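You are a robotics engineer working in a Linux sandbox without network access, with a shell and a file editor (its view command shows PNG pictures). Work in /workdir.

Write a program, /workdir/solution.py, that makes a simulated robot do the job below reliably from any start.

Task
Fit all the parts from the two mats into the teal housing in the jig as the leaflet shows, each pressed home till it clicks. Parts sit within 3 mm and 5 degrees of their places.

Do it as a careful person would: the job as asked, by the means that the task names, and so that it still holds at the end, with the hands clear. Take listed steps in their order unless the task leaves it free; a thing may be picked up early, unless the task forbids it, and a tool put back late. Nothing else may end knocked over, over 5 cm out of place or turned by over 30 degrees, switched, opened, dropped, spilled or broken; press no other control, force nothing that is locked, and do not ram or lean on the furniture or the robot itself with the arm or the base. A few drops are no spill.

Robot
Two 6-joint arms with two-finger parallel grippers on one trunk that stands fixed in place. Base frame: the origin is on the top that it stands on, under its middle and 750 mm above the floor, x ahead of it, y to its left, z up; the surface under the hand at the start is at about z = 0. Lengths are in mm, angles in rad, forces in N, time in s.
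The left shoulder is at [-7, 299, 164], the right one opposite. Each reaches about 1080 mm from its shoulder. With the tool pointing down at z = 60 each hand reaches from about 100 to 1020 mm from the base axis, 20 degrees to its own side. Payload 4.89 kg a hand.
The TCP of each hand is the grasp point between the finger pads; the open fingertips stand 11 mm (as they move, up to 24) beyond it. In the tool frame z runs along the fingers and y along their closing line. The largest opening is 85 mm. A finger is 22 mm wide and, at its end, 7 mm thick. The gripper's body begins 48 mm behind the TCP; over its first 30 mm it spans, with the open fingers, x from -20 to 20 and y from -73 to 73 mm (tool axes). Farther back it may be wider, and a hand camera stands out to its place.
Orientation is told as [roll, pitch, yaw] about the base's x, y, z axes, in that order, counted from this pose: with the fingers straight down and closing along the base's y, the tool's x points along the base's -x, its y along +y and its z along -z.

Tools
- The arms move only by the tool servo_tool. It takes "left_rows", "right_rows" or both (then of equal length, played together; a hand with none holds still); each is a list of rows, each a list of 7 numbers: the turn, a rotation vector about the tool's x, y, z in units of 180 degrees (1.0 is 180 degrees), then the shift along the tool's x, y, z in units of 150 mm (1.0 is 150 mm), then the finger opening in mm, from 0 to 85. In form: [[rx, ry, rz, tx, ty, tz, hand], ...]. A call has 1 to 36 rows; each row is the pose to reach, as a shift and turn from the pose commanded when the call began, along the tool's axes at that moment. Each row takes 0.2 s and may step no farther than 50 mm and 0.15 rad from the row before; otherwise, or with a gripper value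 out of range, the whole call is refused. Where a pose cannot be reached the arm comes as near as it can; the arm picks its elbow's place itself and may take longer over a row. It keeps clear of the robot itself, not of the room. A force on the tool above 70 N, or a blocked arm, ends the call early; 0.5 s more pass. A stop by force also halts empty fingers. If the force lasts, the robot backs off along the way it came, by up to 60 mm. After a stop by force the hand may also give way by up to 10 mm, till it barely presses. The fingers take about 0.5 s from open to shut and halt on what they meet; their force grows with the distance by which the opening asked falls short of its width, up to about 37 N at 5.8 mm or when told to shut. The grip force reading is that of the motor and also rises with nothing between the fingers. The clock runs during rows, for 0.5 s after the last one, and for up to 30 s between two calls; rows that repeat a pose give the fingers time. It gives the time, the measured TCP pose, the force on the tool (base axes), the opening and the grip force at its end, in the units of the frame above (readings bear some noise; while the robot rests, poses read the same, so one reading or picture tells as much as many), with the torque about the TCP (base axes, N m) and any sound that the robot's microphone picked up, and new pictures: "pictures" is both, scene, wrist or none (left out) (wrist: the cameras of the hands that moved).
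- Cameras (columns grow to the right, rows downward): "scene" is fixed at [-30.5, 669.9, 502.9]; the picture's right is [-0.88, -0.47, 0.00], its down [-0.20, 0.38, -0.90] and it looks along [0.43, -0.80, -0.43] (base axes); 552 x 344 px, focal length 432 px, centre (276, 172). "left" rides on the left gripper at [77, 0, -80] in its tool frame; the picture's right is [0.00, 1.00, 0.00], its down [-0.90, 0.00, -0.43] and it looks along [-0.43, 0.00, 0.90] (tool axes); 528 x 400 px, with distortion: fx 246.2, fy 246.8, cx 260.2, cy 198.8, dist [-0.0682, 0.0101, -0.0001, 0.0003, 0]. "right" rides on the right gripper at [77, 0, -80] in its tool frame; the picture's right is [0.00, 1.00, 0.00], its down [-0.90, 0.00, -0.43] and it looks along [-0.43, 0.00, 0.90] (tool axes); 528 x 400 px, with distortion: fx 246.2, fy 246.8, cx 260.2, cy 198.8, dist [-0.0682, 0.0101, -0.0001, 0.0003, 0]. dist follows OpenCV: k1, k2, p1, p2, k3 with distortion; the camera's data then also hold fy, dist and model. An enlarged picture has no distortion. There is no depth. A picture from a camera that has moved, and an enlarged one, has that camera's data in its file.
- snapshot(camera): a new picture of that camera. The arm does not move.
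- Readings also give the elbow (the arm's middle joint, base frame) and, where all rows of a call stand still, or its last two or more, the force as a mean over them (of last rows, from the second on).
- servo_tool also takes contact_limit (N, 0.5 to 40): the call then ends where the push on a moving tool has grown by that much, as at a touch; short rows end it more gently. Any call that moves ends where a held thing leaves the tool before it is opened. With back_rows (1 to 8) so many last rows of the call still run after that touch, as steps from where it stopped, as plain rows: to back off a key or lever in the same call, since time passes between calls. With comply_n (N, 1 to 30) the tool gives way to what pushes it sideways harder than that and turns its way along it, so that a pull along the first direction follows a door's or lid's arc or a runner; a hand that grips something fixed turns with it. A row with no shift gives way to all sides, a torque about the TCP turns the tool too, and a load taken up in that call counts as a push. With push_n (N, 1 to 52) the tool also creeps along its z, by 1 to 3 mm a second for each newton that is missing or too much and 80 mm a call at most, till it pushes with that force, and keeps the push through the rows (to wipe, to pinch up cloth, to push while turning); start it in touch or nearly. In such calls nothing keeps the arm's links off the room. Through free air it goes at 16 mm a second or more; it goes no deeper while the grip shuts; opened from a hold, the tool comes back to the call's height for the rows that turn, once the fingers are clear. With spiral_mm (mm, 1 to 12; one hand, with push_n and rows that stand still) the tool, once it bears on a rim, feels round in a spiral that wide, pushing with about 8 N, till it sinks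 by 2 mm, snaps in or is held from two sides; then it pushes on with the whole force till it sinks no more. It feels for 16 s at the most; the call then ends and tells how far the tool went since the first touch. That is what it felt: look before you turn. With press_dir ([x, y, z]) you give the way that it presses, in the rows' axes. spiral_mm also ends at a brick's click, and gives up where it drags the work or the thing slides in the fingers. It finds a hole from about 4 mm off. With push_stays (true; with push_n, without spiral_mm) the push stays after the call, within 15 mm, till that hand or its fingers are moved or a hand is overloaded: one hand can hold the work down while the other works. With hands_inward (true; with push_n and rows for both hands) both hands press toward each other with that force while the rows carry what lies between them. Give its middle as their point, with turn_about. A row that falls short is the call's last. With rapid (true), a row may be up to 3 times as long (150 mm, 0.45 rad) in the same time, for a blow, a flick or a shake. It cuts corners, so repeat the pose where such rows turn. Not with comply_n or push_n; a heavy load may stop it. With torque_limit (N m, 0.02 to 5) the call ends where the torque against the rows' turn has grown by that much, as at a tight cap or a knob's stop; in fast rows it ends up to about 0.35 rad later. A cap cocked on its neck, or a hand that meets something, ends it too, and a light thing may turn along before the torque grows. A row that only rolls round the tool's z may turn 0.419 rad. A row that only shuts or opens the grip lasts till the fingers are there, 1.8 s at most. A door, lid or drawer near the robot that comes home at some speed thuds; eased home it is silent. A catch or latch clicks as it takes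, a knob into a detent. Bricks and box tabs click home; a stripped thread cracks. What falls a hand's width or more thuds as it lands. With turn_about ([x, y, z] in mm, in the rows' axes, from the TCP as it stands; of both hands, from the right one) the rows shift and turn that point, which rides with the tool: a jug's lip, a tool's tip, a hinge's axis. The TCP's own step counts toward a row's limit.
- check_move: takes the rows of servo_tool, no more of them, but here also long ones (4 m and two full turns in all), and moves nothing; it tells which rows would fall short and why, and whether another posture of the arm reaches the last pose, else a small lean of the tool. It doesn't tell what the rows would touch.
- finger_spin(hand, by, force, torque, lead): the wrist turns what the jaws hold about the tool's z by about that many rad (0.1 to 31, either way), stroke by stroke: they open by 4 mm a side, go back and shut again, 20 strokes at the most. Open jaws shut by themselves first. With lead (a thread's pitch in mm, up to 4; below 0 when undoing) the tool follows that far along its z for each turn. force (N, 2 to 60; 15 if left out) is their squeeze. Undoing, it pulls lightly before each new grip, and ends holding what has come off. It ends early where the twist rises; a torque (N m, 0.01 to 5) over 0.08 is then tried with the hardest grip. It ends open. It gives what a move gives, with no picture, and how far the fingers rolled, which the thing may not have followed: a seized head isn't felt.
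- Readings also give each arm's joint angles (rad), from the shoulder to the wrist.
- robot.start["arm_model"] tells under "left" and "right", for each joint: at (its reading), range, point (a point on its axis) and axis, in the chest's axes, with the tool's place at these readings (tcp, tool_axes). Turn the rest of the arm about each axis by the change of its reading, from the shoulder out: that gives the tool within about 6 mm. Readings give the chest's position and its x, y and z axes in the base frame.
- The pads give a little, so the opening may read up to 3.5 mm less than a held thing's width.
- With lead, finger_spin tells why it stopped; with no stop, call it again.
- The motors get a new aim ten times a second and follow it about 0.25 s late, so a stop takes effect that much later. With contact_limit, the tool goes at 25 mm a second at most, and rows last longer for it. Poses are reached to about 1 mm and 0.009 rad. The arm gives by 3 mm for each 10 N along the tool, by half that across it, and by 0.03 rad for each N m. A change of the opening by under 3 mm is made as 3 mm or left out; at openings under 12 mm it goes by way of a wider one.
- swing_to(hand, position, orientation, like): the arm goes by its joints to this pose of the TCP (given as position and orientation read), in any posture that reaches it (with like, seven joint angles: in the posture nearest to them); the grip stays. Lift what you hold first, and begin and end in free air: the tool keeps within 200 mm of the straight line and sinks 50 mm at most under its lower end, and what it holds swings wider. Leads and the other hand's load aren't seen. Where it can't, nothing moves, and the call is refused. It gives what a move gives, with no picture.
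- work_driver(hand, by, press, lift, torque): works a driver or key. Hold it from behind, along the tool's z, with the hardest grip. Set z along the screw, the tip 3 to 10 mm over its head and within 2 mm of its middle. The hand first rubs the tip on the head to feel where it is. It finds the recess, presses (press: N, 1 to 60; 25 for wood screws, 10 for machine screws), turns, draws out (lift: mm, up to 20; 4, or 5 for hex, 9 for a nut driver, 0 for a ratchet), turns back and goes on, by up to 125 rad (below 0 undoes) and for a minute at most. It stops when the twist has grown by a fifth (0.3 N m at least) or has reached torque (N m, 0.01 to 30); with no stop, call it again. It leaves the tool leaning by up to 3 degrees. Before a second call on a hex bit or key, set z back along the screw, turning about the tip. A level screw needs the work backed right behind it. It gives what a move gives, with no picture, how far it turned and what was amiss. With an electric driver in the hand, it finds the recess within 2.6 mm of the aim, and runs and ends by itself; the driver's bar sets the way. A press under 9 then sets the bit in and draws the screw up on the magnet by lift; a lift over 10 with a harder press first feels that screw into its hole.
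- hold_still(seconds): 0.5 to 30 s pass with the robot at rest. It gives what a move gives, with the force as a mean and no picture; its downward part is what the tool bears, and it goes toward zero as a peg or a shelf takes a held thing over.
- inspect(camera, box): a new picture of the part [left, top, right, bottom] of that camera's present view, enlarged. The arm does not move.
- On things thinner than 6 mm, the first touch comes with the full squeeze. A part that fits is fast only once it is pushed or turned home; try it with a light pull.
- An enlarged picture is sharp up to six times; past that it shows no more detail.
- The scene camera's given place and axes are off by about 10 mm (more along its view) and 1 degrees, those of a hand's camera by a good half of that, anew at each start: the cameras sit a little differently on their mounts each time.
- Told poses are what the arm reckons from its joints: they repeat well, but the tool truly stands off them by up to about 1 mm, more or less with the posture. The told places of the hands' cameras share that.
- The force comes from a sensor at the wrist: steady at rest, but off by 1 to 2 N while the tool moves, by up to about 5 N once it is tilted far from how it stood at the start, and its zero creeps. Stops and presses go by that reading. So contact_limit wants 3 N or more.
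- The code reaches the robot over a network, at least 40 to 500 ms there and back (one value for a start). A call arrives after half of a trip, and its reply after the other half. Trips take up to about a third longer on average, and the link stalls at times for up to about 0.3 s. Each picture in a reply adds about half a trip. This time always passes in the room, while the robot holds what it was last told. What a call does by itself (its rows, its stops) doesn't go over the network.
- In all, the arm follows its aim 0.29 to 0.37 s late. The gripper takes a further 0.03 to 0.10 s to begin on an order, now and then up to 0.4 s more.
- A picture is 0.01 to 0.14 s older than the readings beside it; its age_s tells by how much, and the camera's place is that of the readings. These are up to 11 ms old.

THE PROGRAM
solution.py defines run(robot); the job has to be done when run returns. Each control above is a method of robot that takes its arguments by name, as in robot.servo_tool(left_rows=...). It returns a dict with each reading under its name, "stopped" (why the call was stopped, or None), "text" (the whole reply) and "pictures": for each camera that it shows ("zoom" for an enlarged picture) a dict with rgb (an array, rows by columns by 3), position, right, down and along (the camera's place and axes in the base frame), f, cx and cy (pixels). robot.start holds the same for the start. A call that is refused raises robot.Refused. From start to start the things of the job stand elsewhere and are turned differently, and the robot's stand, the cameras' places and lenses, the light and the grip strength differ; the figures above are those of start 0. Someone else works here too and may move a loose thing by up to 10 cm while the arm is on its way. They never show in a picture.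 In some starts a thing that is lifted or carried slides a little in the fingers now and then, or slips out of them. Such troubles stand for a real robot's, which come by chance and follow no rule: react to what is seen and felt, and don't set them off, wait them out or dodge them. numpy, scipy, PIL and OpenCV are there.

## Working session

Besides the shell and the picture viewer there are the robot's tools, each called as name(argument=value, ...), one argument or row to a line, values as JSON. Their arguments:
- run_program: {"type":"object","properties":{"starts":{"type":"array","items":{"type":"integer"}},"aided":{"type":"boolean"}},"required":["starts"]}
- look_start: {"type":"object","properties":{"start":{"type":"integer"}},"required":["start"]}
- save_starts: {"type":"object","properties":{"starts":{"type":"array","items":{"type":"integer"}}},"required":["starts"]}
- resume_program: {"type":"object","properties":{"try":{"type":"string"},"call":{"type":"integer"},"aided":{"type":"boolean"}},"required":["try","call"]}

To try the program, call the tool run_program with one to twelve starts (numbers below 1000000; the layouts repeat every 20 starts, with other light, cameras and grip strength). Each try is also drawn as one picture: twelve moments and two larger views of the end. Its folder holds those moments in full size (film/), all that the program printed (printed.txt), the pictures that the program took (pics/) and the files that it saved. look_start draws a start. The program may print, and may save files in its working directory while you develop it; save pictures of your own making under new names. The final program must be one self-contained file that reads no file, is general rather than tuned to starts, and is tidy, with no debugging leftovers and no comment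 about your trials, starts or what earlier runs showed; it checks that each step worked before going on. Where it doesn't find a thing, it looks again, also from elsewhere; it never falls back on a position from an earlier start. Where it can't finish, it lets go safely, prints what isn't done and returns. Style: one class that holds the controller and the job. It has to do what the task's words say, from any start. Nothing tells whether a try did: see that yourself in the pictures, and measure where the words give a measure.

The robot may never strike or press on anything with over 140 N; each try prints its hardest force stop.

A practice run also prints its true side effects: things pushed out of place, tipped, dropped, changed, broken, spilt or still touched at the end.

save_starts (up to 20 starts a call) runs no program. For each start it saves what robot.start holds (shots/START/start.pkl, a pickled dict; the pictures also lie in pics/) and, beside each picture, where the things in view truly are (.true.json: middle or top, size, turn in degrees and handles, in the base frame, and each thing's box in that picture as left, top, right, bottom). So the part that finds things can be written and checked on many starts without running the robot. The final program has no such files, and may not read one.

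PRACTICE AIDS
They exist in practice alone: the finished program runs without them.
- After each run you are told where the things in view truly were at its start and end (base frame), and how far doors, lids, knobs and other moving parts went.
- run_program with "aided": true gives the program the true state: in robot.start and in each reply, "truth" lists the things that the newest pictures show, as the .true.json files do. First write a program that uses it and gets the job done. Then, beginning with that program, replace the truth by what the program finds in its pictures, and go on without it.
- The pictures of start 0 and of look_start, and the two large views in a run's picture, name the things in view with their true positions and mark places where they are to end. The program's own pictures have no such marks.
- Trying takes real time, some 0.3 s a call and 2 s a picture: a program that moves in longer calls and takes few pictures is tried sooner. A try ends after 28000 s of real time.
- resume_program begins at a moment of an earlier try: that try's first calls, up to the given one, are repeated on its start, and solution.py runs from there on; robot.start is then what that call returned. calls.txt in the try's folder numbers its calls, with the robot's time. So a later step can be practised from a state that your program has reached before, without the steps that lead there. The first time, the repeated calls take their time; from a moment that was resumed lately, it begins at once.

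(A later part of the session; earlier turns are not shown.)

```bash
cd /workdir && cat src/00_head.py src/20_vision.py
```

```text
"""Fits the phone parts from the two mats into the housing in the jig, in the leaflet's order.

Lengths are in mm. Every thing has its own frame: the housing's lies in the middle of its floor
with x toward the camera end, a part's in the middle of its top face with the axes it has when
fitted. Things are located by fitting their drawn edges to enlarged hand-camera pictures.
"""
from contextlib import suppress
from functools import cache
from itertools import product
from types import SimpleNamespace as Record

import cv2
import numpy as np
from scipy.spatial.transform import Rotation

COLOURS = {
    'silver': (200, 200, 195), 'black': (40, 40, 40), 'grey': (140, 140, 142),
    'slate': (100, 102, 104), 'white': (235, 235, 225), 'gold': (225, 180, 80),
    'brass': (170, 135, 55), 'copper': (190, 110, 55), 'red': (175, 45, 40),
    'blue': (55, 85, 155), 'green': (50, 135, 80), 'cream': (190, 185, 140),
    'teal': (60, 160, 150),
}

# name, size, corner radius, colour, place of its underside in the housing, marks on its top.
# A mark is x, y, length, width, corner radius, colour (None: any) and height; a disc has a
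# corner radius of half its length.
PARTS = [
    ('charging board', (28, 39, 3.4), 1.2, 'blue', (-63, -14.5, 0), [
        (5.5, 11.5, 7, 7, 0, 'black', 0.15), (9.5, -13, 5, 9, 0, 'black', 0.1),
        (-8, -12, 3.95, 3.95, 2, 'gold', 0.1), (-10, 4.3, 8, 8.8, 1.2, 'silver', 1.8)]),
    ('mainboard', (26, 46, 3.5), 1.2, 'green', (46, -11, 0), [
        (0, 12, 16.7, 17.7, 0, 'white', 0.1), (0, 12, 15.5, 16.5, 0, 'green', 0),
        (0, -4.5, 20.6, 12.6, 0, 'gold', 0.1), (0, -4.5, 19.4, 11.4, 0, 'green', 0),
        (0, -4.5, 8, 8, 0, 'black', 0.15), (0, 12, 4, 12, 0, 'black', 0.1),
        (-8, -16.5, 5, 9, 0, 'black', 0.1)]),
    ('wide-angle camera', (14, 14, 6.3), 1.2, 'gold', (46, 24, 0), [
        (1.3, 0, 9.55, 9.55, 4.8, 'black', 0.1), (1.3, 0, 5.92, 5.92, 3, None, 0.15),
        (-5.5, 0, 2.2, 10, 0, 'black', 0.1)]),
    ('main camera', (18, 18, 7.2), 1.2, 'silver', (67, 24, 0), [
        (1.3, 0, 13.54, 13.54, 6.8, 'black', 0.1), (1.3, 0, 8.36, 8.36, 4.2, None, 0.15),
        (-7.5, 0, 2.2, 14, 0, 'black', 0.1)]),
    ('earpiece', (10, 18, 5), 1.2, 'black', (72, 1, 0), [
        (1.4, 0, 4.8, 14, 1.6, 'grey', 0.1), (-3.2, 3, 2.4, 3.2, 0.4, 'gold', 0.1),
        (-3.2, -3, 2.4, 3.2, 0.4, 'gold', 0.1)]),
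    ('selfie camera', (11, 11, 5), 1.2, 'grey', (71.5, -16.5, 0), [
        (1.3, 0, 6.57, 6.57, 3.3, 'black', 0.1), (1.3, 0, 4.06, 4.06, 2.1, None, 0.15),
        (-4, 0, 2.2, 7, 0, 'black', 0.1)]),
    ('headphone socket', (15, 8, 5), 1.2, 'silver', (69.5, -29, 0), [
        (4.1, 0, 6, 5.2, 0.7, 'black', 0.1), (-5.4, 0, 2.6, 6.4, 0, 'black', 0.1)]),
    ('buzzer', (10, 16, 4.6), 1.2, 'silver', (-53, 25, 0), [
        (0, 2.25, 7.2, 8.5, 0.8, 'grey', 0.1), (0, -5.25, 7.2, 3.5, 0.6, 'red', 0.1)]),
    ('loudspeaker', (16, 21, 5), 1.2, 'black', (-69, 22.5, 0), [
        (2.6, 0, 8.4, 17, 1.8, 'grey', 0.1), (-6.2, 3, 2.4, 3.2, 0.4, 'gold', 0.1),
        (-6.2, -3, 2.4, 3.2, 0.4, 'gold', 0.1)]),
    ('aerial', (33, 12.5, 3), 1.2, 'cream', (-27.5, -27.75, 0), [
        (12, 0, 4.75, 4.75, 2.4, 'brass', 0.1),
        *((x, 0, 1.4, 9, 0, 'copper', 0.1) for x in (5.7, -0.3, -6.3, -12.3)),
        *((x, 1.5, 1.4, 6, 0, 'copper', 0.1) for x in (2.7, -3.3, -9.3))]),
    ('side key', (34, 12.5, 3), 1.2, 'copper', (11, -27.75, 0), [
        (0, 4.2, 30, 2.4, 0, 'black', 0.1),
        *((x, -1.5, 5.9, 5.9, 3, 'silver', 0.2) for x in (11, 2, -11))]),
    ('shield can', (20, 12, 2.8), 1.2, 'copper', (46, -15.5, 3.5), [
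        (6.25, 0, 4.5, 9, 0.5, 'black', 0.1)]),
    ('card reader', (16, 17, 3), 1.2, 'silver', (46, 1, 3.5), [
        (0, 0, 10, 12, 0, 'grey', 0.05), (0, 2.5, 5, 4, 0.6, 'gold', 0.1)]),
    ('battery', (73, 52, 5.6), 1.2, 'slate', (-7.5, 8, 0), [
        (31.5, 0, 8, 50, 0.5, 'gold', 0.1), (2, 0, 45, 41, 5, 'white', 0.1),
        (2, 0, 43.7, 39.7, 5, 'slate', 0)]),
    ('charging coil', (44, 40, 1.5), 4.5, 'black', (-5.5, 8, 5.6), [
        (-3, 0, 34.7, 34.7, 17.4, 'copper', 0.1), (-3, 0, 16, 16, 8, 'black', 0),
        (19, -0.1, 3.5, 11.3, 0, 'gold', 0.1)]),
    ('link board', (98.6, 9, 1.2), 1, 'copper', (-7.75, -27.5, 3.5), [
        (45.5, 0, 7.6, 9, 0.8, 'silver', 1.5), (-45.5, 0, 7.6, 9, 0.8, 'blue', 1.5)]),
    ('short cover', (19.3, 42, 1.2), 2, 'silver', (69.7, -10, 5.5), [
        (-6.7, 15, 2.45, 2.45, 1.25, None, 0), (-7.1, -6, 2.45, 2.45, 1.25, None, 0),
        (1, -9.4, 6.7, 14.7, 1.5, 'black', 0.3)]),
    ('long cover', (20.7, 62, 1.2), 2, 'silver', (-69.2, 0, 5.5), [
        (6.2, 8.55, 2.45, 2.45, 1.25, None, 0), (-4.8, 8.55, 2.45, 2.45, 1.25, None, 0),
        (1, -13.9, 7.2, 21.8, 2, 'grey', 0.3)]),
]

HOUSING = (164, 78, 8)
HOUSING_FLOOR = 11.5
POCKET_PLAY = 0.6
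RIB_TOP = 1.4
JIG_PLATE = (0, 0, 192, 114, 4)
HOUSING_INSIDE = (0, 0, 160.8, 74.8, 8)
# What stands in the empty housing and around it, as x, y, length, width, corner radius and top,
# each drawn over the ones before it.
RELIEF = [
    (*JIG_PLATE, -1.3), (0, 0, 182, 92, 0, 3.2), (0, 0, 164, 78, 9.5, 8), (*HOUSING_INSIDE, 0),
    (79.4, -10, 2, 42, 0, 5.5), (-79.4, 0, 2, 62, 0, 5.5),
    *((x, y, 3.2, 3.2, 1.6, 7.6) for x, y in ((63, 5), (62.6, -16), (-63, 8.6), (-74, 8.6))),
]
RELIEF_SCALE, RELIEF_SPAN = 4, 130
JIG_MARKS = [(86, 0, 8.5, 92, 0, 'red', 0), (-86, 0, 8.5, 92, 0, 'red', 0),
             (0, 0, 157, 70, 6, 'silver', 0)]
# The heights on which a loose part can lie: its stand, the mat, the table.
SUPPORTS = (11, 3, 0)
# How a part that has fallen may lean, as turns about its own axes.
LEANS = [angle * axis for angle in (0.45, -0.45, 0.9, -0.9) for axis in np.eye(3)[:2]]

HANDS = ('left', 'right')
DOWN = np.diag([-1.0, 1.0, -1.0, 1.0])
TIP_REACH = ((0, 12, 20, 30, 40, 55, 70, 85), (23.6, 24.1, 23.9, 23.4, 22.3, 19.7, 16.0, 10.6))
WRIST_OFFSET = 135
REACH = (260, 880)
HAND_OUTLINE = [(x, side * y, z) for side in (1, -1) for x, y, z in (
    (20, 73, -48), (-20, 73, -48), (100, 25, -70), (50, 50, -240), (-50, 50, -240))]
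# The leaflet leans back from a line at least this far behind the housing's middle.
LEAFLET_GAP = 200
TRAVEL = 56
# How far short of the end of its reach the arm should stay: by choice, and at the least.
SPARES = (10, 2)
GRIP_DEPTH = 3.8
PITCHES = (0, 0.15, -0.15, 0.3, -0.3, 0.45, -0.45, 0.6, -0.6)
# An overturned part is taken with the hand pitched as low as the camera allows, and put down so.
TIPPED = 1.15
REST_HEIGHT = 1.2
PIXEL_NOISE = 0.3


class Assembler:
    """Controls both arms and carries out the leaflet's steps."""

    def __init__(self, robot):
        self.robot = robot
        self.reading = robot.start
        self.aims = {hand: self.tool(hand) for hand in HANDS}
        self.openings = {hand: min(85.0, self.reading[hand + '_opening']) for hand in HANDS}
        self.lenses = {hand: robot.start['pictures'][hand] for hand in HANDS}
        self.mounts = {hand: np.linalg.inv(self.tool(hand)) @ self.camera_pose(self.lenses[hand])
                       for hand in HANDS}
        self.offsets = {hand: np.zeros(7) for hand in HANDS}
        self.jig = None
        self.housings = {}
        self.fitted = []
        self.parked = set()
        self.scans = []
        self.held = None
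        self.clicked = False
        self.tipping_yaw = 0.0
        self.parts = [self.describe(*entry) for entry in PARTS]
        self.relief = np.full((2 * RELIEF_SCALE * RELIEF_SPAN,) * 2, -HOUSING_FLOOR, np.float32)
        for *shape, top in RELIEF:
            self.stamp(self.relief, shape, top)

    def describe(self, name, size, corner, colour, place, marks):
        """A part as it lies top up, with its bare faces: the same part on its back or side."""
        part = Record(name=name, size=np.array(size, float), colour=COLOURS[colour], place=place,
                      marks=marks, home=self.pose((*place[:2], place[2] + size[2])),
                      edges=self.part_edges(size, corner, colour, marks), up='top',
                      stand=None, leads=[], last_seen=None, failures=[], misses=[])
        length, width, height = size
        height += max([mark[6] for mark in marks if mark[3] == width], default=0)
        sizes = {(length, width, height), (length, height, width), (width, height, length)}
        part.faces = [Record(**dict(vars(part), size=np.array(size), marks=[],
                                    edges=self.part_edges(size, 1.0, colour, []),
                                    up='side' if size[2] > height else 'back'))
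                      for size in sorted(sizes) if size[2] < 6 * size[1]]
        return part
    # ---------------------------------------------------------------- geometry

    @staticmethod
    def pose(position=(0, 0, 0), turn=(0, 0, 0)):
        """A 4 x 4 pose from a position and a rotation vector."""
        pose = np.eye(4)
        pose[:3, :3] = cv2.Rodrigues(np.array(turn, float))[0]
        pose[:3, 3] = position
        return pose

    @staticmethod
    def carry(pose, points):
        return np.asarray(points, float) @ pose[:3, :3].T + pose[:3, 3]

    @staticmethod
    def turn_of(pose):
        return Rotation.from_matrix(pose[:3, :3]).as_rotvec()

    @staticmethod
    def heading(pose):
        return np.arctan2(pose[1, 0], pose[0, 0])

    @staticmethod
    def lean(pose):
        return np.arccos(round(abs(pose[2, 2]), 9))

    def raised(self, pose, height):
        return self.pose((0, 0, height)) @ pose

    def level(self, pose):
        return self.pose(pose[:3, 3], (0, 0, self.heading(pose)))

    @staticmethod
    def corners(size, margin=0.0):
        return np.array([[a * (size[0] / 2 + margin), b * (size[1] / 2 + margin), 0]
                         for a in (-1, 1) for b in (-1, 1)])

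    # ------------------------------------------------------------- edge models

    @staticmethod
    def rim(shape, step, levels=(0, 0), weight=1.0):
        """Edge samples of a rounded rectangle (x, y, length, width, corner radius).

        A row holds x, y, the edge's height when its side is hidden and when it faces the
        camera, the outward normal, the colour step going outward (zero: any) and a weight.
        """
        centre, size, corner = np.array(shape[:2]), np.array(shape[2:4]), shape[4]
        if 2 * corner >= size.max():
            angles = np.linspace(0, 2 * np.pi, int(np.clip(6 * corner, 9, 29)), endpoint=False)
            normals = np.c_[np.cos(angles), np.sin(angles)]
            points = size[0] / 2 * normals
        else:
            points, normals = [], []
            for normal in np.array([[1, 0], [0, 1], [-1, 0], [0, -1]]):
                along = np.abs(normal[::-1])
                span = size @ along / 2 - corner - 0.35
                for place in np.linspace(-span, span, int(np.clip(3 * span ** 0.5, 1, 12))):
                    points.append(normal * size / 2 + along * place * (span > 0.5))
                    normals.append(normal)
        step = np.array(step, float) / max(np.linalg.norm(step), 1)
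        return np.array([[*(centre + point), *levels, *normal, *step, weight]
                         for point, normal in zip(points, normals)])

    def mark_edges(self, colour, marks):
        """Edge samples of flat marks, each drawn over the ones before it."""
        edges = [np.empty((0, 10))]
        for index, (*shape, name, height) in enumerate(marks):
            below = colour
            for x, y, length, width, _, other, _ in marks[:index]:
                if (2 * abs(shape[0] - x) + shape[2] < length + 0.1
                        and 2 * abs(shape[1] - y) + shape[3] < width + 0.1):
                    below = other
            step = np.subtract(COLOURS[below], COLOURS[name]) if name else (0, 0, 0)
            edges.append(self.rim(shape, step, (height, height if sum(step) < 0 else 0)))
        return np.vstack(edges)

    def part_edges(self, size, corner, colour, marks):
        """Edge samples of a part's outline and of the marks inside it."""
        bevel = 0.25 * (size[2] > 2)
        sides = self.rim((0, 0, *size[:2], corner), (0, 0, 0), (-bevel, bevel - size[2]),
                         0.5 if bevel else 1.0)
        for x, y, length, width, _, _, height in marks:
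            under = np.all(2 * np.abs(sides[:, :2] - (x, y)) < (length + 0.1, width + 0.1), axis=1)
            sides[under, 2] += height
        inner = self.mark_edges(colour, marks)
        inner = inner[np.all(2 * np.abs(inner[:, :2]) < np.subtract(size[:2], 0.1), axis=1)]
        return np.vstack([sides, inner])

    def housing_edges(self):
        """The rims of the wall and of the pockets that are still empty."""
        top = (HOUSING[2] - 0.1,) * 2
        edges = [self.rim(HOUSING_INSIDE, COLOURS['teal'], top)]
        for part in self.parts:
            if part.place[2] == 0 and part.name not in self.fitted:
                pocket = self.rim((*part.place[:2], *(part.size[:2] + POCKET_PLAY), 1.2),
                                  COLOURS['white'], (RIB_TOP, 0))
                pocket[:, 4:6] *= -1
                edges.append(pocket)
        return np.vstack(edges)

    # ------------------------------------------------------------------ vision

    def eye(self, view, offset=None):
        """The true camera pose and focal length of a view."""
        offset = self.offsets[view.hand] if offset is None else offset
        return view.camera @ self.pose(offset[:3], offset[3:6]), view.focal * (1 + offset[6])

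    def project(self, view, points, offset=None):
        camera, focal = self.eye(view, offset)
        seen = (points - camera[:3, 3]) @ camera[:3, :3]
        return seen[..., :2] / np.maximum(seen[..., 2:], 1) * focal + view.centre

    def visible_rim(self, edges, view, pose):
        """The model points that form the edges in this view, and the camera in the model."""
        camera = self.carry(np.linalg.inv(pose), self.eye(view)[0][:3, 3])
        facing = ((camera[:2] - edges[:, :2]) * edges[:, 4:6]).sum(1) > 0
        return np.c_[edges[:, :2], np.where(facing, edges[:, 3], edges[:, 2])], camera

    def flatten(self, view, plane, half, scale):
        """The view redrawn on a plane, rows along its y, with the mask of what it covers."""
        ticks = np.arange(-half, half + 1) / scale
        x, y = np.meshgrid(ticks, ticks)
        spots = self.project(view, self.carry(plane, np.dstack([x, y, 0 * x]))).astype(np.float32)
        shrink = view.focal / np.linalg.norm(view.camera[:3, 3] - plane[:3, 3]) / scale
        image = cv2.GaussianBlur(view.image, (0, 0), max(0.3, 0.45 * shrink))
        covered = np.all((spots > 0) & (spots < np.array(image.shape[1::-1]) - 1), axis=2)
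        return cv2.remap(image, spots, None, cv2.INTER_LINEAR, None, cv2.BORDER_REPLICATE), covered

    def search(self, edges, view, start, extent, sweep, count=1, finest=4.0):
        """The best (score, pose) pairs for a model shifted level and turned about the vertical."""
        plane = self.level(start)
        radius = np.linalg.norm(edges[:, :2], axis=1).max()
        scale = min(max(45 / radius, 1.0), finest)
        reach, border = int(extent * scale), int(1.15 * radius * scale) + 8
        image, covered = self.flatten(view, plane, reach + border, scale)
        gx, gy = (cv2.Sobel(image, -1, *axis, scale=0.125) for axis in ((1, 0), (0, 1)))
        gain = covered / (np.sqrt((gx ** 2 + gy ** 2).sum(2)) + 4)
        gx, gy = (g * gain[..., None].astype(np.float32) for g in (gx, gy))

        @cache
        def response(sector, *step):
            slope = gx * np.float32(np.cos(sector * np.pi / 8)) \
                + gy * np.float32(np.sin(sector * np.pi / 8))
            fit = slope @ np.float32(step) if any(step) else np.sqrt((slope ** 2).sum(2))
            fit = cv2.blur(cv2.dilate(fit * np.abs(fit), np.ones((3, 3))), (3, 3))
            return (100 * fit).astype(np.int16)

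        edges = edges[::1 + len(edges) // 140]
        side, found = 2 * reach + 1, []
        steps = int(np.ceil(sweep * radius * scale / 2.5))
        for turn in np.linspace(-sweep, sweep, 2 * steps + 1):
            spin = self.pose(turn=(0, 0, turn)) @ np.linalg.inv(plane) @ start
            points, camera = (self.carry(spin, spots)
                              for spots in self.visible_rim(edges, view, plane @ spin))
            points += (points - camera) * points[:, 2:] / (camera[2] - points[:, 2:])
            cells = np.rint(points[:, :2] * scale).astype(int) + border
            normals = edges[:, 4:6] @ np.linalg.inv(spin[:2, :2])
            sectors = np.rint(np.arctan2(normals[:, 1], normals[:, 0]) * 8 / np.pi) % 16
            score = np.zeros((side, side), np.int16)
            for (u, v), sector, edge in zip(cells.clip(0, 2 * border), sectors, edges):
                score += response(sector, *edge[6:9].round(1))[v:v + side, u:u + side]
            for _ in range(count):
                _, best, _, cell = cv2.minMaxLoc(score)
                shift = self.pose((*((np.array(cell) - reach) / scale), 0))
                found.append((best / 100 / len(edges), plane @ shift @ spin))
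                cv2.circle(score, cell, int(6 * scale), -1e3, -1)
        return self.distinct(found, count)

    @staticmethod
    def distinct(found, count):
        """The best of some (score, pose) pairs, one for each place."""
        peaks = []
        for score, pose in sorted(found, key=lambda item: -item[0]):
            if len(peaks) < count and all(np.linalg.norm(pose[:2, 3] - other[:2, 3]) > 5
                                          for _, other in peaks):
                peaks.append((score, pose))
        return peaks

    def match(self, edges, view, pose, reach):
        """Find each edge sample in the picture, within reach pixels of where the pose puts it."""
        points, _ = self.visible_rim(edges, view, pose)
        normals = np.c_[edges[:, 4:6], 0 * edges[:, 0]]
        spots, outside, beside = (self.project(view, self.carry(pose, points + 0.1 * step))
                                  for step in (0, normals, np.cross(normals, (0, 0, 1))))
        along = (beside - spots) / np.linalg.norm(beside - spots, axis=1, keepdims=True)
        across = along[:, ::-1] * (1, -1)
        across *= np.sign(((outside - spots) * across).sum(1, keepdims=True))
        ticks = np.arange(-2 * reach - 2, 2 * reach + 3) / 2
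        line = spots[:, None] + ticks[:, None] * across[:, None]
        profile = sum(cv2.remap(view.image, (line + k * along[:, None]).astype(np.float32), None,
                                cv2.INTER_CUBIC) for k in (-1.5, 0, 1.5)) / 3
        slope = profile[:, 2:] - profile[:, :-2]
        strength = np.where(edges[:, 6:9].any(1)[:, None], (slope * edges[:, None, 6:9]).sum(2),
                            np.linalg.norm(slope, axis=2))
        before, here, after = strength[:, :-2], strength[:, 1:-1], strength[:, 2:]
        merit = here * (here >= before) * (here > after) / (1 + (ticks[2:-2] / reach) ** 2 * 3)
        pick = np.arange(len(edges)), merit.argmax(1)
        bend = np.minimum(before[pick] - 2 * here[pick] + after[pick], -1e-6)
        shift = ticks[2:-2][pick[1]] + 0.25 * (before[pick] - after[pick]) / bend
        shown = np.all((spots > 4) & (spots < np.array(view.image.shape[1::-1]) - 5), axis=1)
        good = shown & (merit[pick] > 0) & (here[pick] > 4)
        close = np.abs(shift) < 0.8 + 0.6 * np.linalg.norm(outside - spots, axis=1)
        return Record(view=view, points=points[good], across=across[good],
                      spots=(spots + shift[:, None] * across)[good],
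                      share=(good & close).sum() / max(shown.sum(), 0.6 * len(edges)),
                      good=good, close=close,  #DBG
                      weights=(edges[:, 9] * np.minimum(1, here[pick] / 20))[good] / PIXEL_NOISE)

    def misfit(self, match, pose, offset=None, size=1.0):
        spots = self.project(match.view, self.carry(pose, match.points * size), offset)
        return ((spots - match.spots) * match.across).sum(1) * match.weights

    @staticmethod
    def solve(residuals, state, tolerances=(10, 3, 1)):
        """Robust Gauss-Newton steps on residuals given in standard deviations."""
        for tolerance in tolerances:
            base = residuals(state)
            slopes = np.array([residuals(state + step) - base
                               for step in 1e-4 * np.eye(len(state))]).T / 1e-4
            change = np.zeros(len(state))
            for _ in range(5):
                trust = (1 + ((base + slopes @ change) / tolerance) ** 2) ** -0.5
                change = np.linalg.lstsq(slopes * trust[:, None], -base * trust, rcond=None)[0]
            state = state + change
        return state

    def refine(self, edges, view, pose, spread, expected=None):
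        """Fit a pose to the edges in a view; gives it and the share of edges that agree.

        The spread tells how far, in the model's own axes, it may differ from the expected pose.
        """
        expected = pose if expected is None else expected
        radius = np.linalg.norm(edges[:, :2], axis=1).mean()
        spread = np.r_[spread, 0.0005 + 0.015 / radius]
        change = np.linalg.inv(expected) @ pose
        state = np.r_[change[:3, 3], self.turn_of(change), 0] / spread

        def unpack(state):
            change = state * spread
            return expected @ self.pose(change[:3], change[3:6]), None, 1 + change[6]

        for reach in (5, 3, 2):
            match = self.match(edges, view, pose, reach)
            state = self.solve(lambda trial: np.r_[self.misfit(match, *unpack(trial)), trial], state)
            pose = unpack(state)[0]
        return pose, self.match(edges, view, pose, 2).share

    def locate(self, edges, view, starts, extent, sweep, spread, tries=1):
        """Search a view from several starts and refine the best finds; gives a pose and share."""
        peaks = sorted((self.search(edges, view, start, extent, sweep)[0] for start in starts),
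                       key=lambda peak: -peak[0])
        fits = [self.refine(edges, view, self.refine(edges, view, pose, spread)[0], spread)
                for _, pose in peaks[:tries]]
        return max(fits, key=lambda fit: fit[1])

    def coloured(self, face, view, pose):
        """Whether a face at this pose would show its own colour nearly all over."""
        grid = np.array(list(product(np.linspace(-0.3, 0.3, 5), repeat=2))) * face.size[:2]
        spots = self.project(view, self.carry(pose, np.c_[grid, 0 * grid[:, 0]]))
        seen = cv2.remap(view.image, spots[None].astype(np.float32), None, cv2.INTER_LINEAR)[0]
        own = np.linalg.norm(face.colour)
        along = seen @ face.colour / own
        alike = along > 0.985 * np.linalg.norm(seen, axis=1)
        return np.mean(alike & (along > 0.45 * own) & (along < 1.8 * own)) > 0.75

    @staticmethod
    def camera_pose(picture):
        pose = np.eye(4)
        axes = np.array([picture['right'], picture['down'], picture['along']]).T
        pose[:3, :3] = Rotation.from_matrix(axes).as_matrix()
        pose[:3, 3] = picture['position']
        return pose

    def photo(self, hand, points):
        """An enlarged picture that takes in these points as far as the camera sees them."""
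        lens = self.lenses[hand]
        planned = Record(hand=hand, camera=self.tool(hand) @ self.mounts[hand], focal=1, centre=0)
        rays = self.project(planned, points).clip(-1.2, 1.2)
        rays *= 1 + lens['dist'][0] * (rays ** 2).sum(1, keepdims=True)
        size = np.array(lens['rgb'].shape[1::-1])
        spots = (rays * lens['f'] + (lens['cx'], lens['cy'])).clip(0, size)
        half = size * max(1 / 12, (np.ptp(spots, axis=0) / size).max() / 2)
        middle = ((spots.min(0) + spots.max(0)) / 2).clip(half, size - half)
        box = [int(round(value)) for value in (*(middle - half), *(middle + half))]
        picture = self.robot.inspect(camera=hand, box=box)['pictures']['zoom']
        camera = self.camera_pose(picture)
        self.dbg_pictures += 1  #DBG
        return Record(hand=hand, camera=camera, tool=camera @ np.linalg.inv(self.mounts[hand]),
                      rgb=picture['rgb'], number=self.dbg_pictures,  #DBG
                      focal=picture['f'], centre=np.array([picture['cx'], picture['cy']]) - 0.5,
                      image=cv2.GaussianBlur(picture['rgb'].astype(np.float32), (0, 0), 0.7))

    @staticmethod
    def stitch(views):
        """One view from several enlarged ones that were taken from the same place."""
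        focal = views[0].focal
        rays = np.array([(corner - view.centre) / view.focal for view in views
                         for corner in (0, np.array(view.image.shape[1::-1]))])
        centre, size = -rays.min(0) * focal, (np.ptp(rays, axis=0) * focal).astype(int)
        image = np.full((*size[::-1], 3), 128, np.float32)
        for view in views:
            zoom = focal / view.focal
            cv2.warpAffine(view.image, np.c_[zoom * np.eye(2), centre - zoom * view.centre],
                           size, image, borderMode=cv2.BORDER_TRANSPARENT)
        return Record(hand=views[0].hand, camera=views[0].camera, focal=focal, centre=centre,
                      image=image)
```

```bash
cd /workdir && cat src/30_motion.py
```

```text
    # ------------------------------------------------------------------ motion

    def tool(self, hand):
        turn = Rotation.from_euler('xyz', self.reading[hand + '_orientation']).as_rotvec()
        return self.pose(self.reading[hand + '_position'], turn) @ DOWN

    def upright(self, position, yaw, pitch=0.0):
        return self.pose(position, (0, 0, yaw)) @ self.pose(turn=(0, pitch, 0)) @ DOWN

    def at_height(self, pose, height):
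        return self.raised(pose, height - pose[2, 3])

    def base(self, hand):
        return np.array(self.robot.start['arm_model'][hand]['point'][0][:2])

    def wrist(self, hand, pose):
        """The bearing of the arm for a tool pose, and the hand's twist against that bearing."""
        x, y = pose[:2, 3] - self.base(hand)
        offset = np.arcsin(min(1.0, WRIST_OFFSET / np.hypot(x, y)))
        bearing = np.arctan2(y, x) + (offset if hand == 'left' else -offset)
        return bearing, (self.heading(pose @ DOWN) - bearing + np.pi) % (2 * np.pi) - np.pi

    def path(self, hand, goals, stride, swing):
        """Poses through the goals, arcing round the arm's base and turning as the wrist can."""
        poses, base = [self.aims[hand]], complex(*self.base(hand))
        for goal in goals:
            start = poses[-1]
            yaw = sum(self.wrist(hand, goal)) - sum(self.wrist(hand, start))
            tilt = self.turn_of(goal @ np.linalg.inv(start @ self.pose(turn=(0, 0, -yaw))))
            first, last = (complex(*pose[:2, 3]) - base for pose in (start, goal))
            arc, rise = np.log(last) - np.log(first), goal[2, 3] - start[2, 3]
            length = np.hypot(abs(arc) * max(abs(first), abs(last)), rise)
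            count = int(np.ceil(max(length / stride, (abs(yaw) + np.linalg.norm(tilt)) / swing, 1)))
            for share in np.arange(1, count + 1) / count:
                pose = self.pose(turn=tilt * share) @ start @ self.pose(turn=(0, 0, -yaw * share))
                spot = base + first * np.exp(arc * share)
                pose[:3, 3] = spot.real, spot.imag, start[2, 3] + rise * share
                poses.append(pose)
        return poses[1:]

    def rows(self, hand, poses, opening):
        steps = [np.linalg.inv(self.aims[hand]) @ pose for pose in poses]
        return {hand + '_rows': [[*(self.turn_of(step) / np.pi).tolist(),
                                  *(step[:3, 3] / 150).tolist(), float(opening)] for step in steps]}

    def hard_way(self, hand, pose):
        """The level direction in which the arm soon runs out of reach; zero in mid-reach."""
        outward = np.append(pose[:2, 3] - self.base(hand), 0)
        radius = np.linalg.norm(outward)
        return outward / radius * np.sign(radius - np.clip(radius, REACH[0] + 80, REACH[1] - 80))

    def move(self, hand, *goals, opening=None, stride=45, swing=0.14, pause=0, **limits):
        """Servo through the goals; tells whether the hand got there without being stopped."""
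        if opening is not None:
            self.openings[hand] = float(np.clip(opening, 0, 85))
        poses = self.path(hand, goals or [self.aims[hand]], stride, swing)
        poses += poses[-1:] * pause
        for first in range(0, len(poses), 36):
            piece = poses[first:first + 36]
            self.reading = self.robot.servo_tool(**self.rows(hand, piece, self.openings[hand]),
                                                 **limits)
            self.dbg_move(hand, piece)  #DBG
            self.clicked |= 'snap' in self.reading.get('heard', '')
            miss = np.linalg.inv(piece[-1]) @ self.tool(hand)
            shift, turn = miss[:3, 3], self.turn_of(miss)
            off = max(np.linalg.norm(shift) / 1.3, np.linalg.norm(turn) / 0.012)
            share = 1 if off > 1 or self.reading['stopped'] else 0.2
            self.aims[hand] = piece[-1] @ self.pose(share * shift, share * turn)
            off > 10 and not self.reading['stopped'] and self.dbg('    ! off c%d' % self.robot.calls, miss, self.tool(hand)[:3, 3])  #DBG
            if self.reading['stopped'] or off > 4:
                return False
        return True

    def lift(self, hand, height, **options):
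        return self.move(hand, self.raised(self.aims[hand], height), **options)

    def route(self, hand, goals, detour):
        """Waypoints that lead through the goals at travelling height, swerving off the bases."""
        waypoints = []
        for leg in zip([self.aims[hand], *goals], goals):
            start, end = (self.at_height(pose, max(TRAVEL, pose[2, 3])) for pose in leg)
            swerve = [self.pose((detour, 0, detour / 2)) @ pose for pose in (start, end) if detour]
            waypoints += [pose for pose in (start, *swerve, end)
                          if all(np.abs(pose - other).max() > 2 for other in leg)] + [leg[1]]
        return waypoints

    def plan(self, hand, *goals, spare):
        """A route that the arm can follow with room to spare and clear of the leaflet, or None."""
        harder = [self.pose(spare * (self.hard_way(hand, goal) - (0, 0, 1.2))) @ goal
                  for goal in goals]
        for detour in (0, 120):
            route = self.route(hand, goals, detour)
            outline = np.vstack([self.carry(pose, [*HAND_OUTLINE, (0, 50, 20), (0, -50, 20)])
                                 for pose in route])
            if self.jig is not None and max(outline @ (1, 0, -0.4)) > self.jig[0, 3] + LEAFLET_GAP:
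                continue
            poses = self.path(hand, self.route(hand, harder, detour), 400, 1.2)
            with suppress(self.robot.Refused):
                reply = self.robot.check_move(**self.rows(hand, poses, self.openings[hand]))
                if 'fall short' not in reply['text']:
                    return route
        return None

    def travel(self, hand, goals, **options):
        """Go to the first of these goals that can be reached; tells whether the hand got there."""
        routes = (self.plan(hand, goal, spare=spare) for spare in SPARES for goal in goals)
        for route in filter(None, routes):
            if self.move(hand, *route, pause=1, **options):
                return True
            if self.reading['stopped']:
                break
        return False

    def approach(self, hand, goal, pivot, **options):
        """Travel to a goal, leaning the tool about a pivot if the arm can't get there otherwise."""
        axis = np.cross(self.hard_way(hand, goal), (0, 0, 1))
        goals = [self.pose(pivot + (0, 0, 70 * lean), lean * axis) @ self.pose(-pivot) @ goal
                 for lean in (0, 0.15, 0.3, 0.45)]
        return self.travel(hand, goals, **options)

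    def tucked(self, hand, swing):
        """A high pose close to the arm's own axis, swung outward from straight ahead."""
        side = 1 if hand == 'left' else -1
        turn = self.pose((*self.base(hand), 0), (0, 0, side * swing))
        return turn @ self.upright((140, -side * WRIST_OFFSET, 680), 0)

    def park(self, hand):
        """Swing an arm round to the back, which also takes its shoulder out of the way."""
        if hand not in self.parked:
            self.lift(hand, max(0, 180 - self.aims[hand][2, 3]))
            self.move(hand, self.tucked(hand, 0), self.tucked(hand, 2.85), swing=0.135)
            self.parked.add(hand)

    def use(self, hand):
        """Make this the working hand and put the other one out of its way."""
        self.park(HANDS[hand == 'left'])
        if hand in self.parked:
            self.move(hand, self.tucked(hand, 0), swing=0.135)
            self.parked.remove(hand)

    def settle(self, hand, goal, tolerance):
        """Come down on a goal again and again until the fingertips stand right on it.

        The joints stop anywhere within their resolution, so each new approach is a new chance.
        """
        tips = (0, 0, self.tip(self.openings[hand]))
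        x, y = goal[:2, 3] - self.base(hand)
        across = np.array([-y, x, 0]) / np.hypot(x, y)
        for attempt in range(16):
            error = self.carry(self.tool(hand), tips) - self.carry(goal, tips)
            slack = 1 + attempt / 12
            if np.linalg.norm(error[:2]) < tolerance * slack and abs(error[2]) < 0.35 * slack:
                break
            aim = self.pose(-0.3 * error) @ self.aims[hand]
            hops = [self.raised(aim, 3 + attempt % 3)]
            if abs(error @ across) > 0.7 * tolerance:
                above = self.raised(aim, 9)
                hops = [above, self.pose((2 + attempt % 3) * across) @ above, above, above]
            if not self.move(hand, *hops, aim, stride=5):
                return False
        self.dbg('   settle', attempt, error)  #DBG
        return True

    def force(self, hand):
        return self.reading[hand + '_contact_force'][2]

    def viewpoint(self, hand, point, height, yaw, pitch=0.0, slant=0.08, **options):
        """Move the camera to about straight above a point; tells whether that could be done."""
        goals = []
        for turned in yaw + np.pi / 4 * np.array([0, 1, -1, 2, -2, 3, -3, 4]):
            camera = self.upright((0, 0, 0), turned, pitch) @ self.mounts[hand]
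            sight = height * np.array([slant * np.cos(turned), slant * np.sin(turned), -1])
            goals.append(self.upright(point - sight - camera[:3, 3], turned, pitch))
        return self.travel(hand, goals, **options)

    # --------------------------------------------------------------- clearance

    @staticmethod
    def tip(opening):
        return float(np.interp(opening, *TIP_REACH))

    def finger_points(self, *openings):
        """Points on the lower end of both fingers, in the tool's frame."""
        pad = [(x, y, 0) for x in np.linspace(-11, 11, 15) for y in np.linspace(0, 7, 6)]
        flanks = [(x, y, -z) for x in (-11, 11) for y in (0, 3.5, 7) for z in (2, 4, 7, 10)]
        back = [(x, y, -6.5) for x in np.linspace(-8, 8, 9) for y in (9, 11, 13)]
        return np.vstack([(np.array(pad + flanks + back) + (0, opening / 2, self.tip(opening)))
                          * (1, side, 1) for opening in openings for side in (1, -1)])

    @staticmethod
    def stamp(relief, shape, top):
        x, y, length, width, corner = shape
        ticks = np.arange(len(relief)) / RELIEF_SCALE - RELIEF_SPAN
        dx = np.maximum(np.abs(ticks - x) - length / 2 + corner, 0)
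        dy = np.maximum(np.abs(ticks - y) - width / 2 + corner, 0)
        relief[np.hypot(dx[:, None], dy) <= corner] = top

    def stamp_part(self, relief, part):
        x, y, top = part.home[:3, 3]
        self.stamp(relief, (x, y, *part.size[:2], 0), top)
        for dx, dy, length, width, _, _, height in part.marks:
            if height > 1:
                self.stamp(relief, (x + dx, y + dy, length, width, 0), top + height)

    @staticmethod
    def padded(relief, margin):
        cells = 2 * int(margin * RELIEF_SCALE) + 1
        return cv2.dilate(relief, cv2.getStructuringElement(cv2.MORPH_ELLIPSE, (cells, cells)))

    @staticmethod
    def clearance(relief, points):
        """How far the lowest of these points, in the housing's frame, is above the relief."""
        cells = np.rint((points[:, :2] + RELIEF_SPAN) * RELIEF_SCALE).astype(int)
        return (points[:, 2] - relief[tuple(cells.clip(0, len(relief) - 1).T)]).min()

    def drop_height(self, part, grasp, width, relief):
        """How far above its home a held part must stay for the fingers to open freely."""
        fingers = self.finger_points(width - 1, width + 6)
        free = self.clearance(relief, self.carry(part.home @ grasp, fingers))
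        return max(0.7 - free, REST_HEIGHT + 0.7)

    def headroom(self, part, points):
        """How far the lowest of these points is above the stands and the other parts on them."""
        gaps = [np.inf]
        for other in self.parts:
            if other.stand is not None:
                bare = other.name in (part.name, *self.fitted)
                size = np.maximum(0.7 * other.size, other.size - 15) if bare else other.size
                local = self.carry(np.linalg.inv(other.stand), points)
                over = np.all(2 * np.abs(local[:, :2]) < size[:2] + 2, axis=1)
                gaps.append(local[over, 2].min(initial=np.inf) + bare * other.size[2])
        return min(gaps)

    def bite(self, part, grasp, width):
        """How far down the part's sides the pads reach."""
        edge = self.carry(grasp, [(x, 0, self.tip(width)) for x in range(-11, 12)])
        for x, _, length, breadth, _, _, height in part.marks:
            if breadth == part.size[1]:
                edge[2 * np.abs(edge[:, 0] - x) < length - 2, 2] -= height
        beside = np.all(2 * np.abs(edge[:, :2]) < part.size[:2] - 2, axis=1)
        return -edge[beside, 2].min() if beside.sum() > 4 else -5

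    def crowding(self, part, hand, pose, grip, relief):
        """The cost of a grip on a part that lies astray, among whatever is in the fingers' way."""
        tool = pose @ grip.grasp
        if self.lean(tool) > 0.9 or self.carry(tool, HAND_OUTLINE)[:, 2].min() < 22:
            return np.inf
        fingers = self.carry(tool, self.finger_points(grip.width + 1, grip.width + 8))
        underside = self.carry(pose, self.corners(part.size) - (0, 0, part.size[2]))
        free = min(0, fingers[:, 2].min() - min(SUPPORTS[1], *underside[:, 2]),
                   self.headroom(part, fingers),
                   self.clearance(relief, self.carry(np.linalg.inv(self.housings[hand]), fingers)))
        bite = self.bite(part, grip.grasp, grip.width) + free / pose[2, 2]
        return 20 * max(0, (2.5 if grip.pitch else 3.3) - bite) + 4 * self.lean(tool)

    def grips(self, part, hand, pose):
        """Ways to hold a part that lies thus, and to let it go at home or to tip it over.

        Each has a cost and a grasp, which is the tool's pose in the part's frame.
        """
        relief, grips = self.padded(self.relief, 1.0), []
        astray = not self.on_stand(part, pose)
        for quarter, pitch in product(range(4), PITCHES):
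            width, length = part.size[1 - quarter % 2], part.size[quarter % 2]
            if width > 78 or part.up != 'top' and pitch > 0 or part.up == 'side' and quarter % 2 == 0:
                continue
            span = max(5, int(length / 4)) if astray else 0 if pitch else 3
            for offset in 2 * np.arange(-span, span + 1):
                grasp = (self.upright((0, 0, -GRIP_DEPTH), quarter * np.pi / 2, pitch)
                         @ self.pose((6 * np.sign(pitch) - offset, 0, -self.tip(width))))
                grip = Record(hand=hand, grasp=grasp, width=width, pitch=pitch,
                              cost=0.15 * abs(offset) + 0.02 * width + 0.03 * max(0, length - 22))
                if part.up == 'top':
                    grip.cost += self.drop_height(part, grasp, width, relief) + 20 * abs(pitch)
                else:
                    grip.cost += 40 * (pitch - min(PITCHES))
                if astray:
                    grip.cost += self.crowding(part, hand, pose, grip, relief) + 0.25 * abs(offset)
                grips.append(grip)
        return [grip for grip in grips if grip.cost < np.inf]

    def pokes(self, part, lying, openings=(0,), ahead=0):
        """Ways to put the fingertips on a part and on nothing else, where it lies and at home.

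        Each is a cost, the tool's pose in the part's frame and the opening.
        """
        others, own = self.padded(self.relief, 1.0) + 0.4, np.zeros_like(self.relief)
        self.stamp_part(own, part)
        others[own > 0] = 0
        own = self.padded(own, 1.0)
        shifts = sorted((shift for shift in product(range(-4, 5), repeat=2)
                         if ahead or np.all(np.abs(shift) <= part.size[:2] / 5)),
                        key=np.linalg.norm)
        options = []
        for opening, quarter, pitch in product(openings, range(4), PITCHES):
            if opening and (pitch or opening > part.size[1 - quarter % 2] - 10):
                continue
            fingers = self.finger_points(opening)
            turned = self.upright((ahead, 0, 0), quarter * np.pi / 2, pitch)
            turned = turned @ self.pose((11 * np.sign(pitch), 0, -self.tip(opening)))
            for shift in shifts:
                poke = self.pose((*shift, 0)) @ turned
                if all(self.clearance(relief, self.carry(pose @ poke, fingers)) > -0.05 for
                       relief, pose in ((others, part.home), (own, part.home), (others, lying))):
                    cost = 10 * abs(pitch) + 0.6 * np.linalg.norm(shift) - 0.1 * opening
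                    options.append((cost, poke, opening))
                    break
        return options
```

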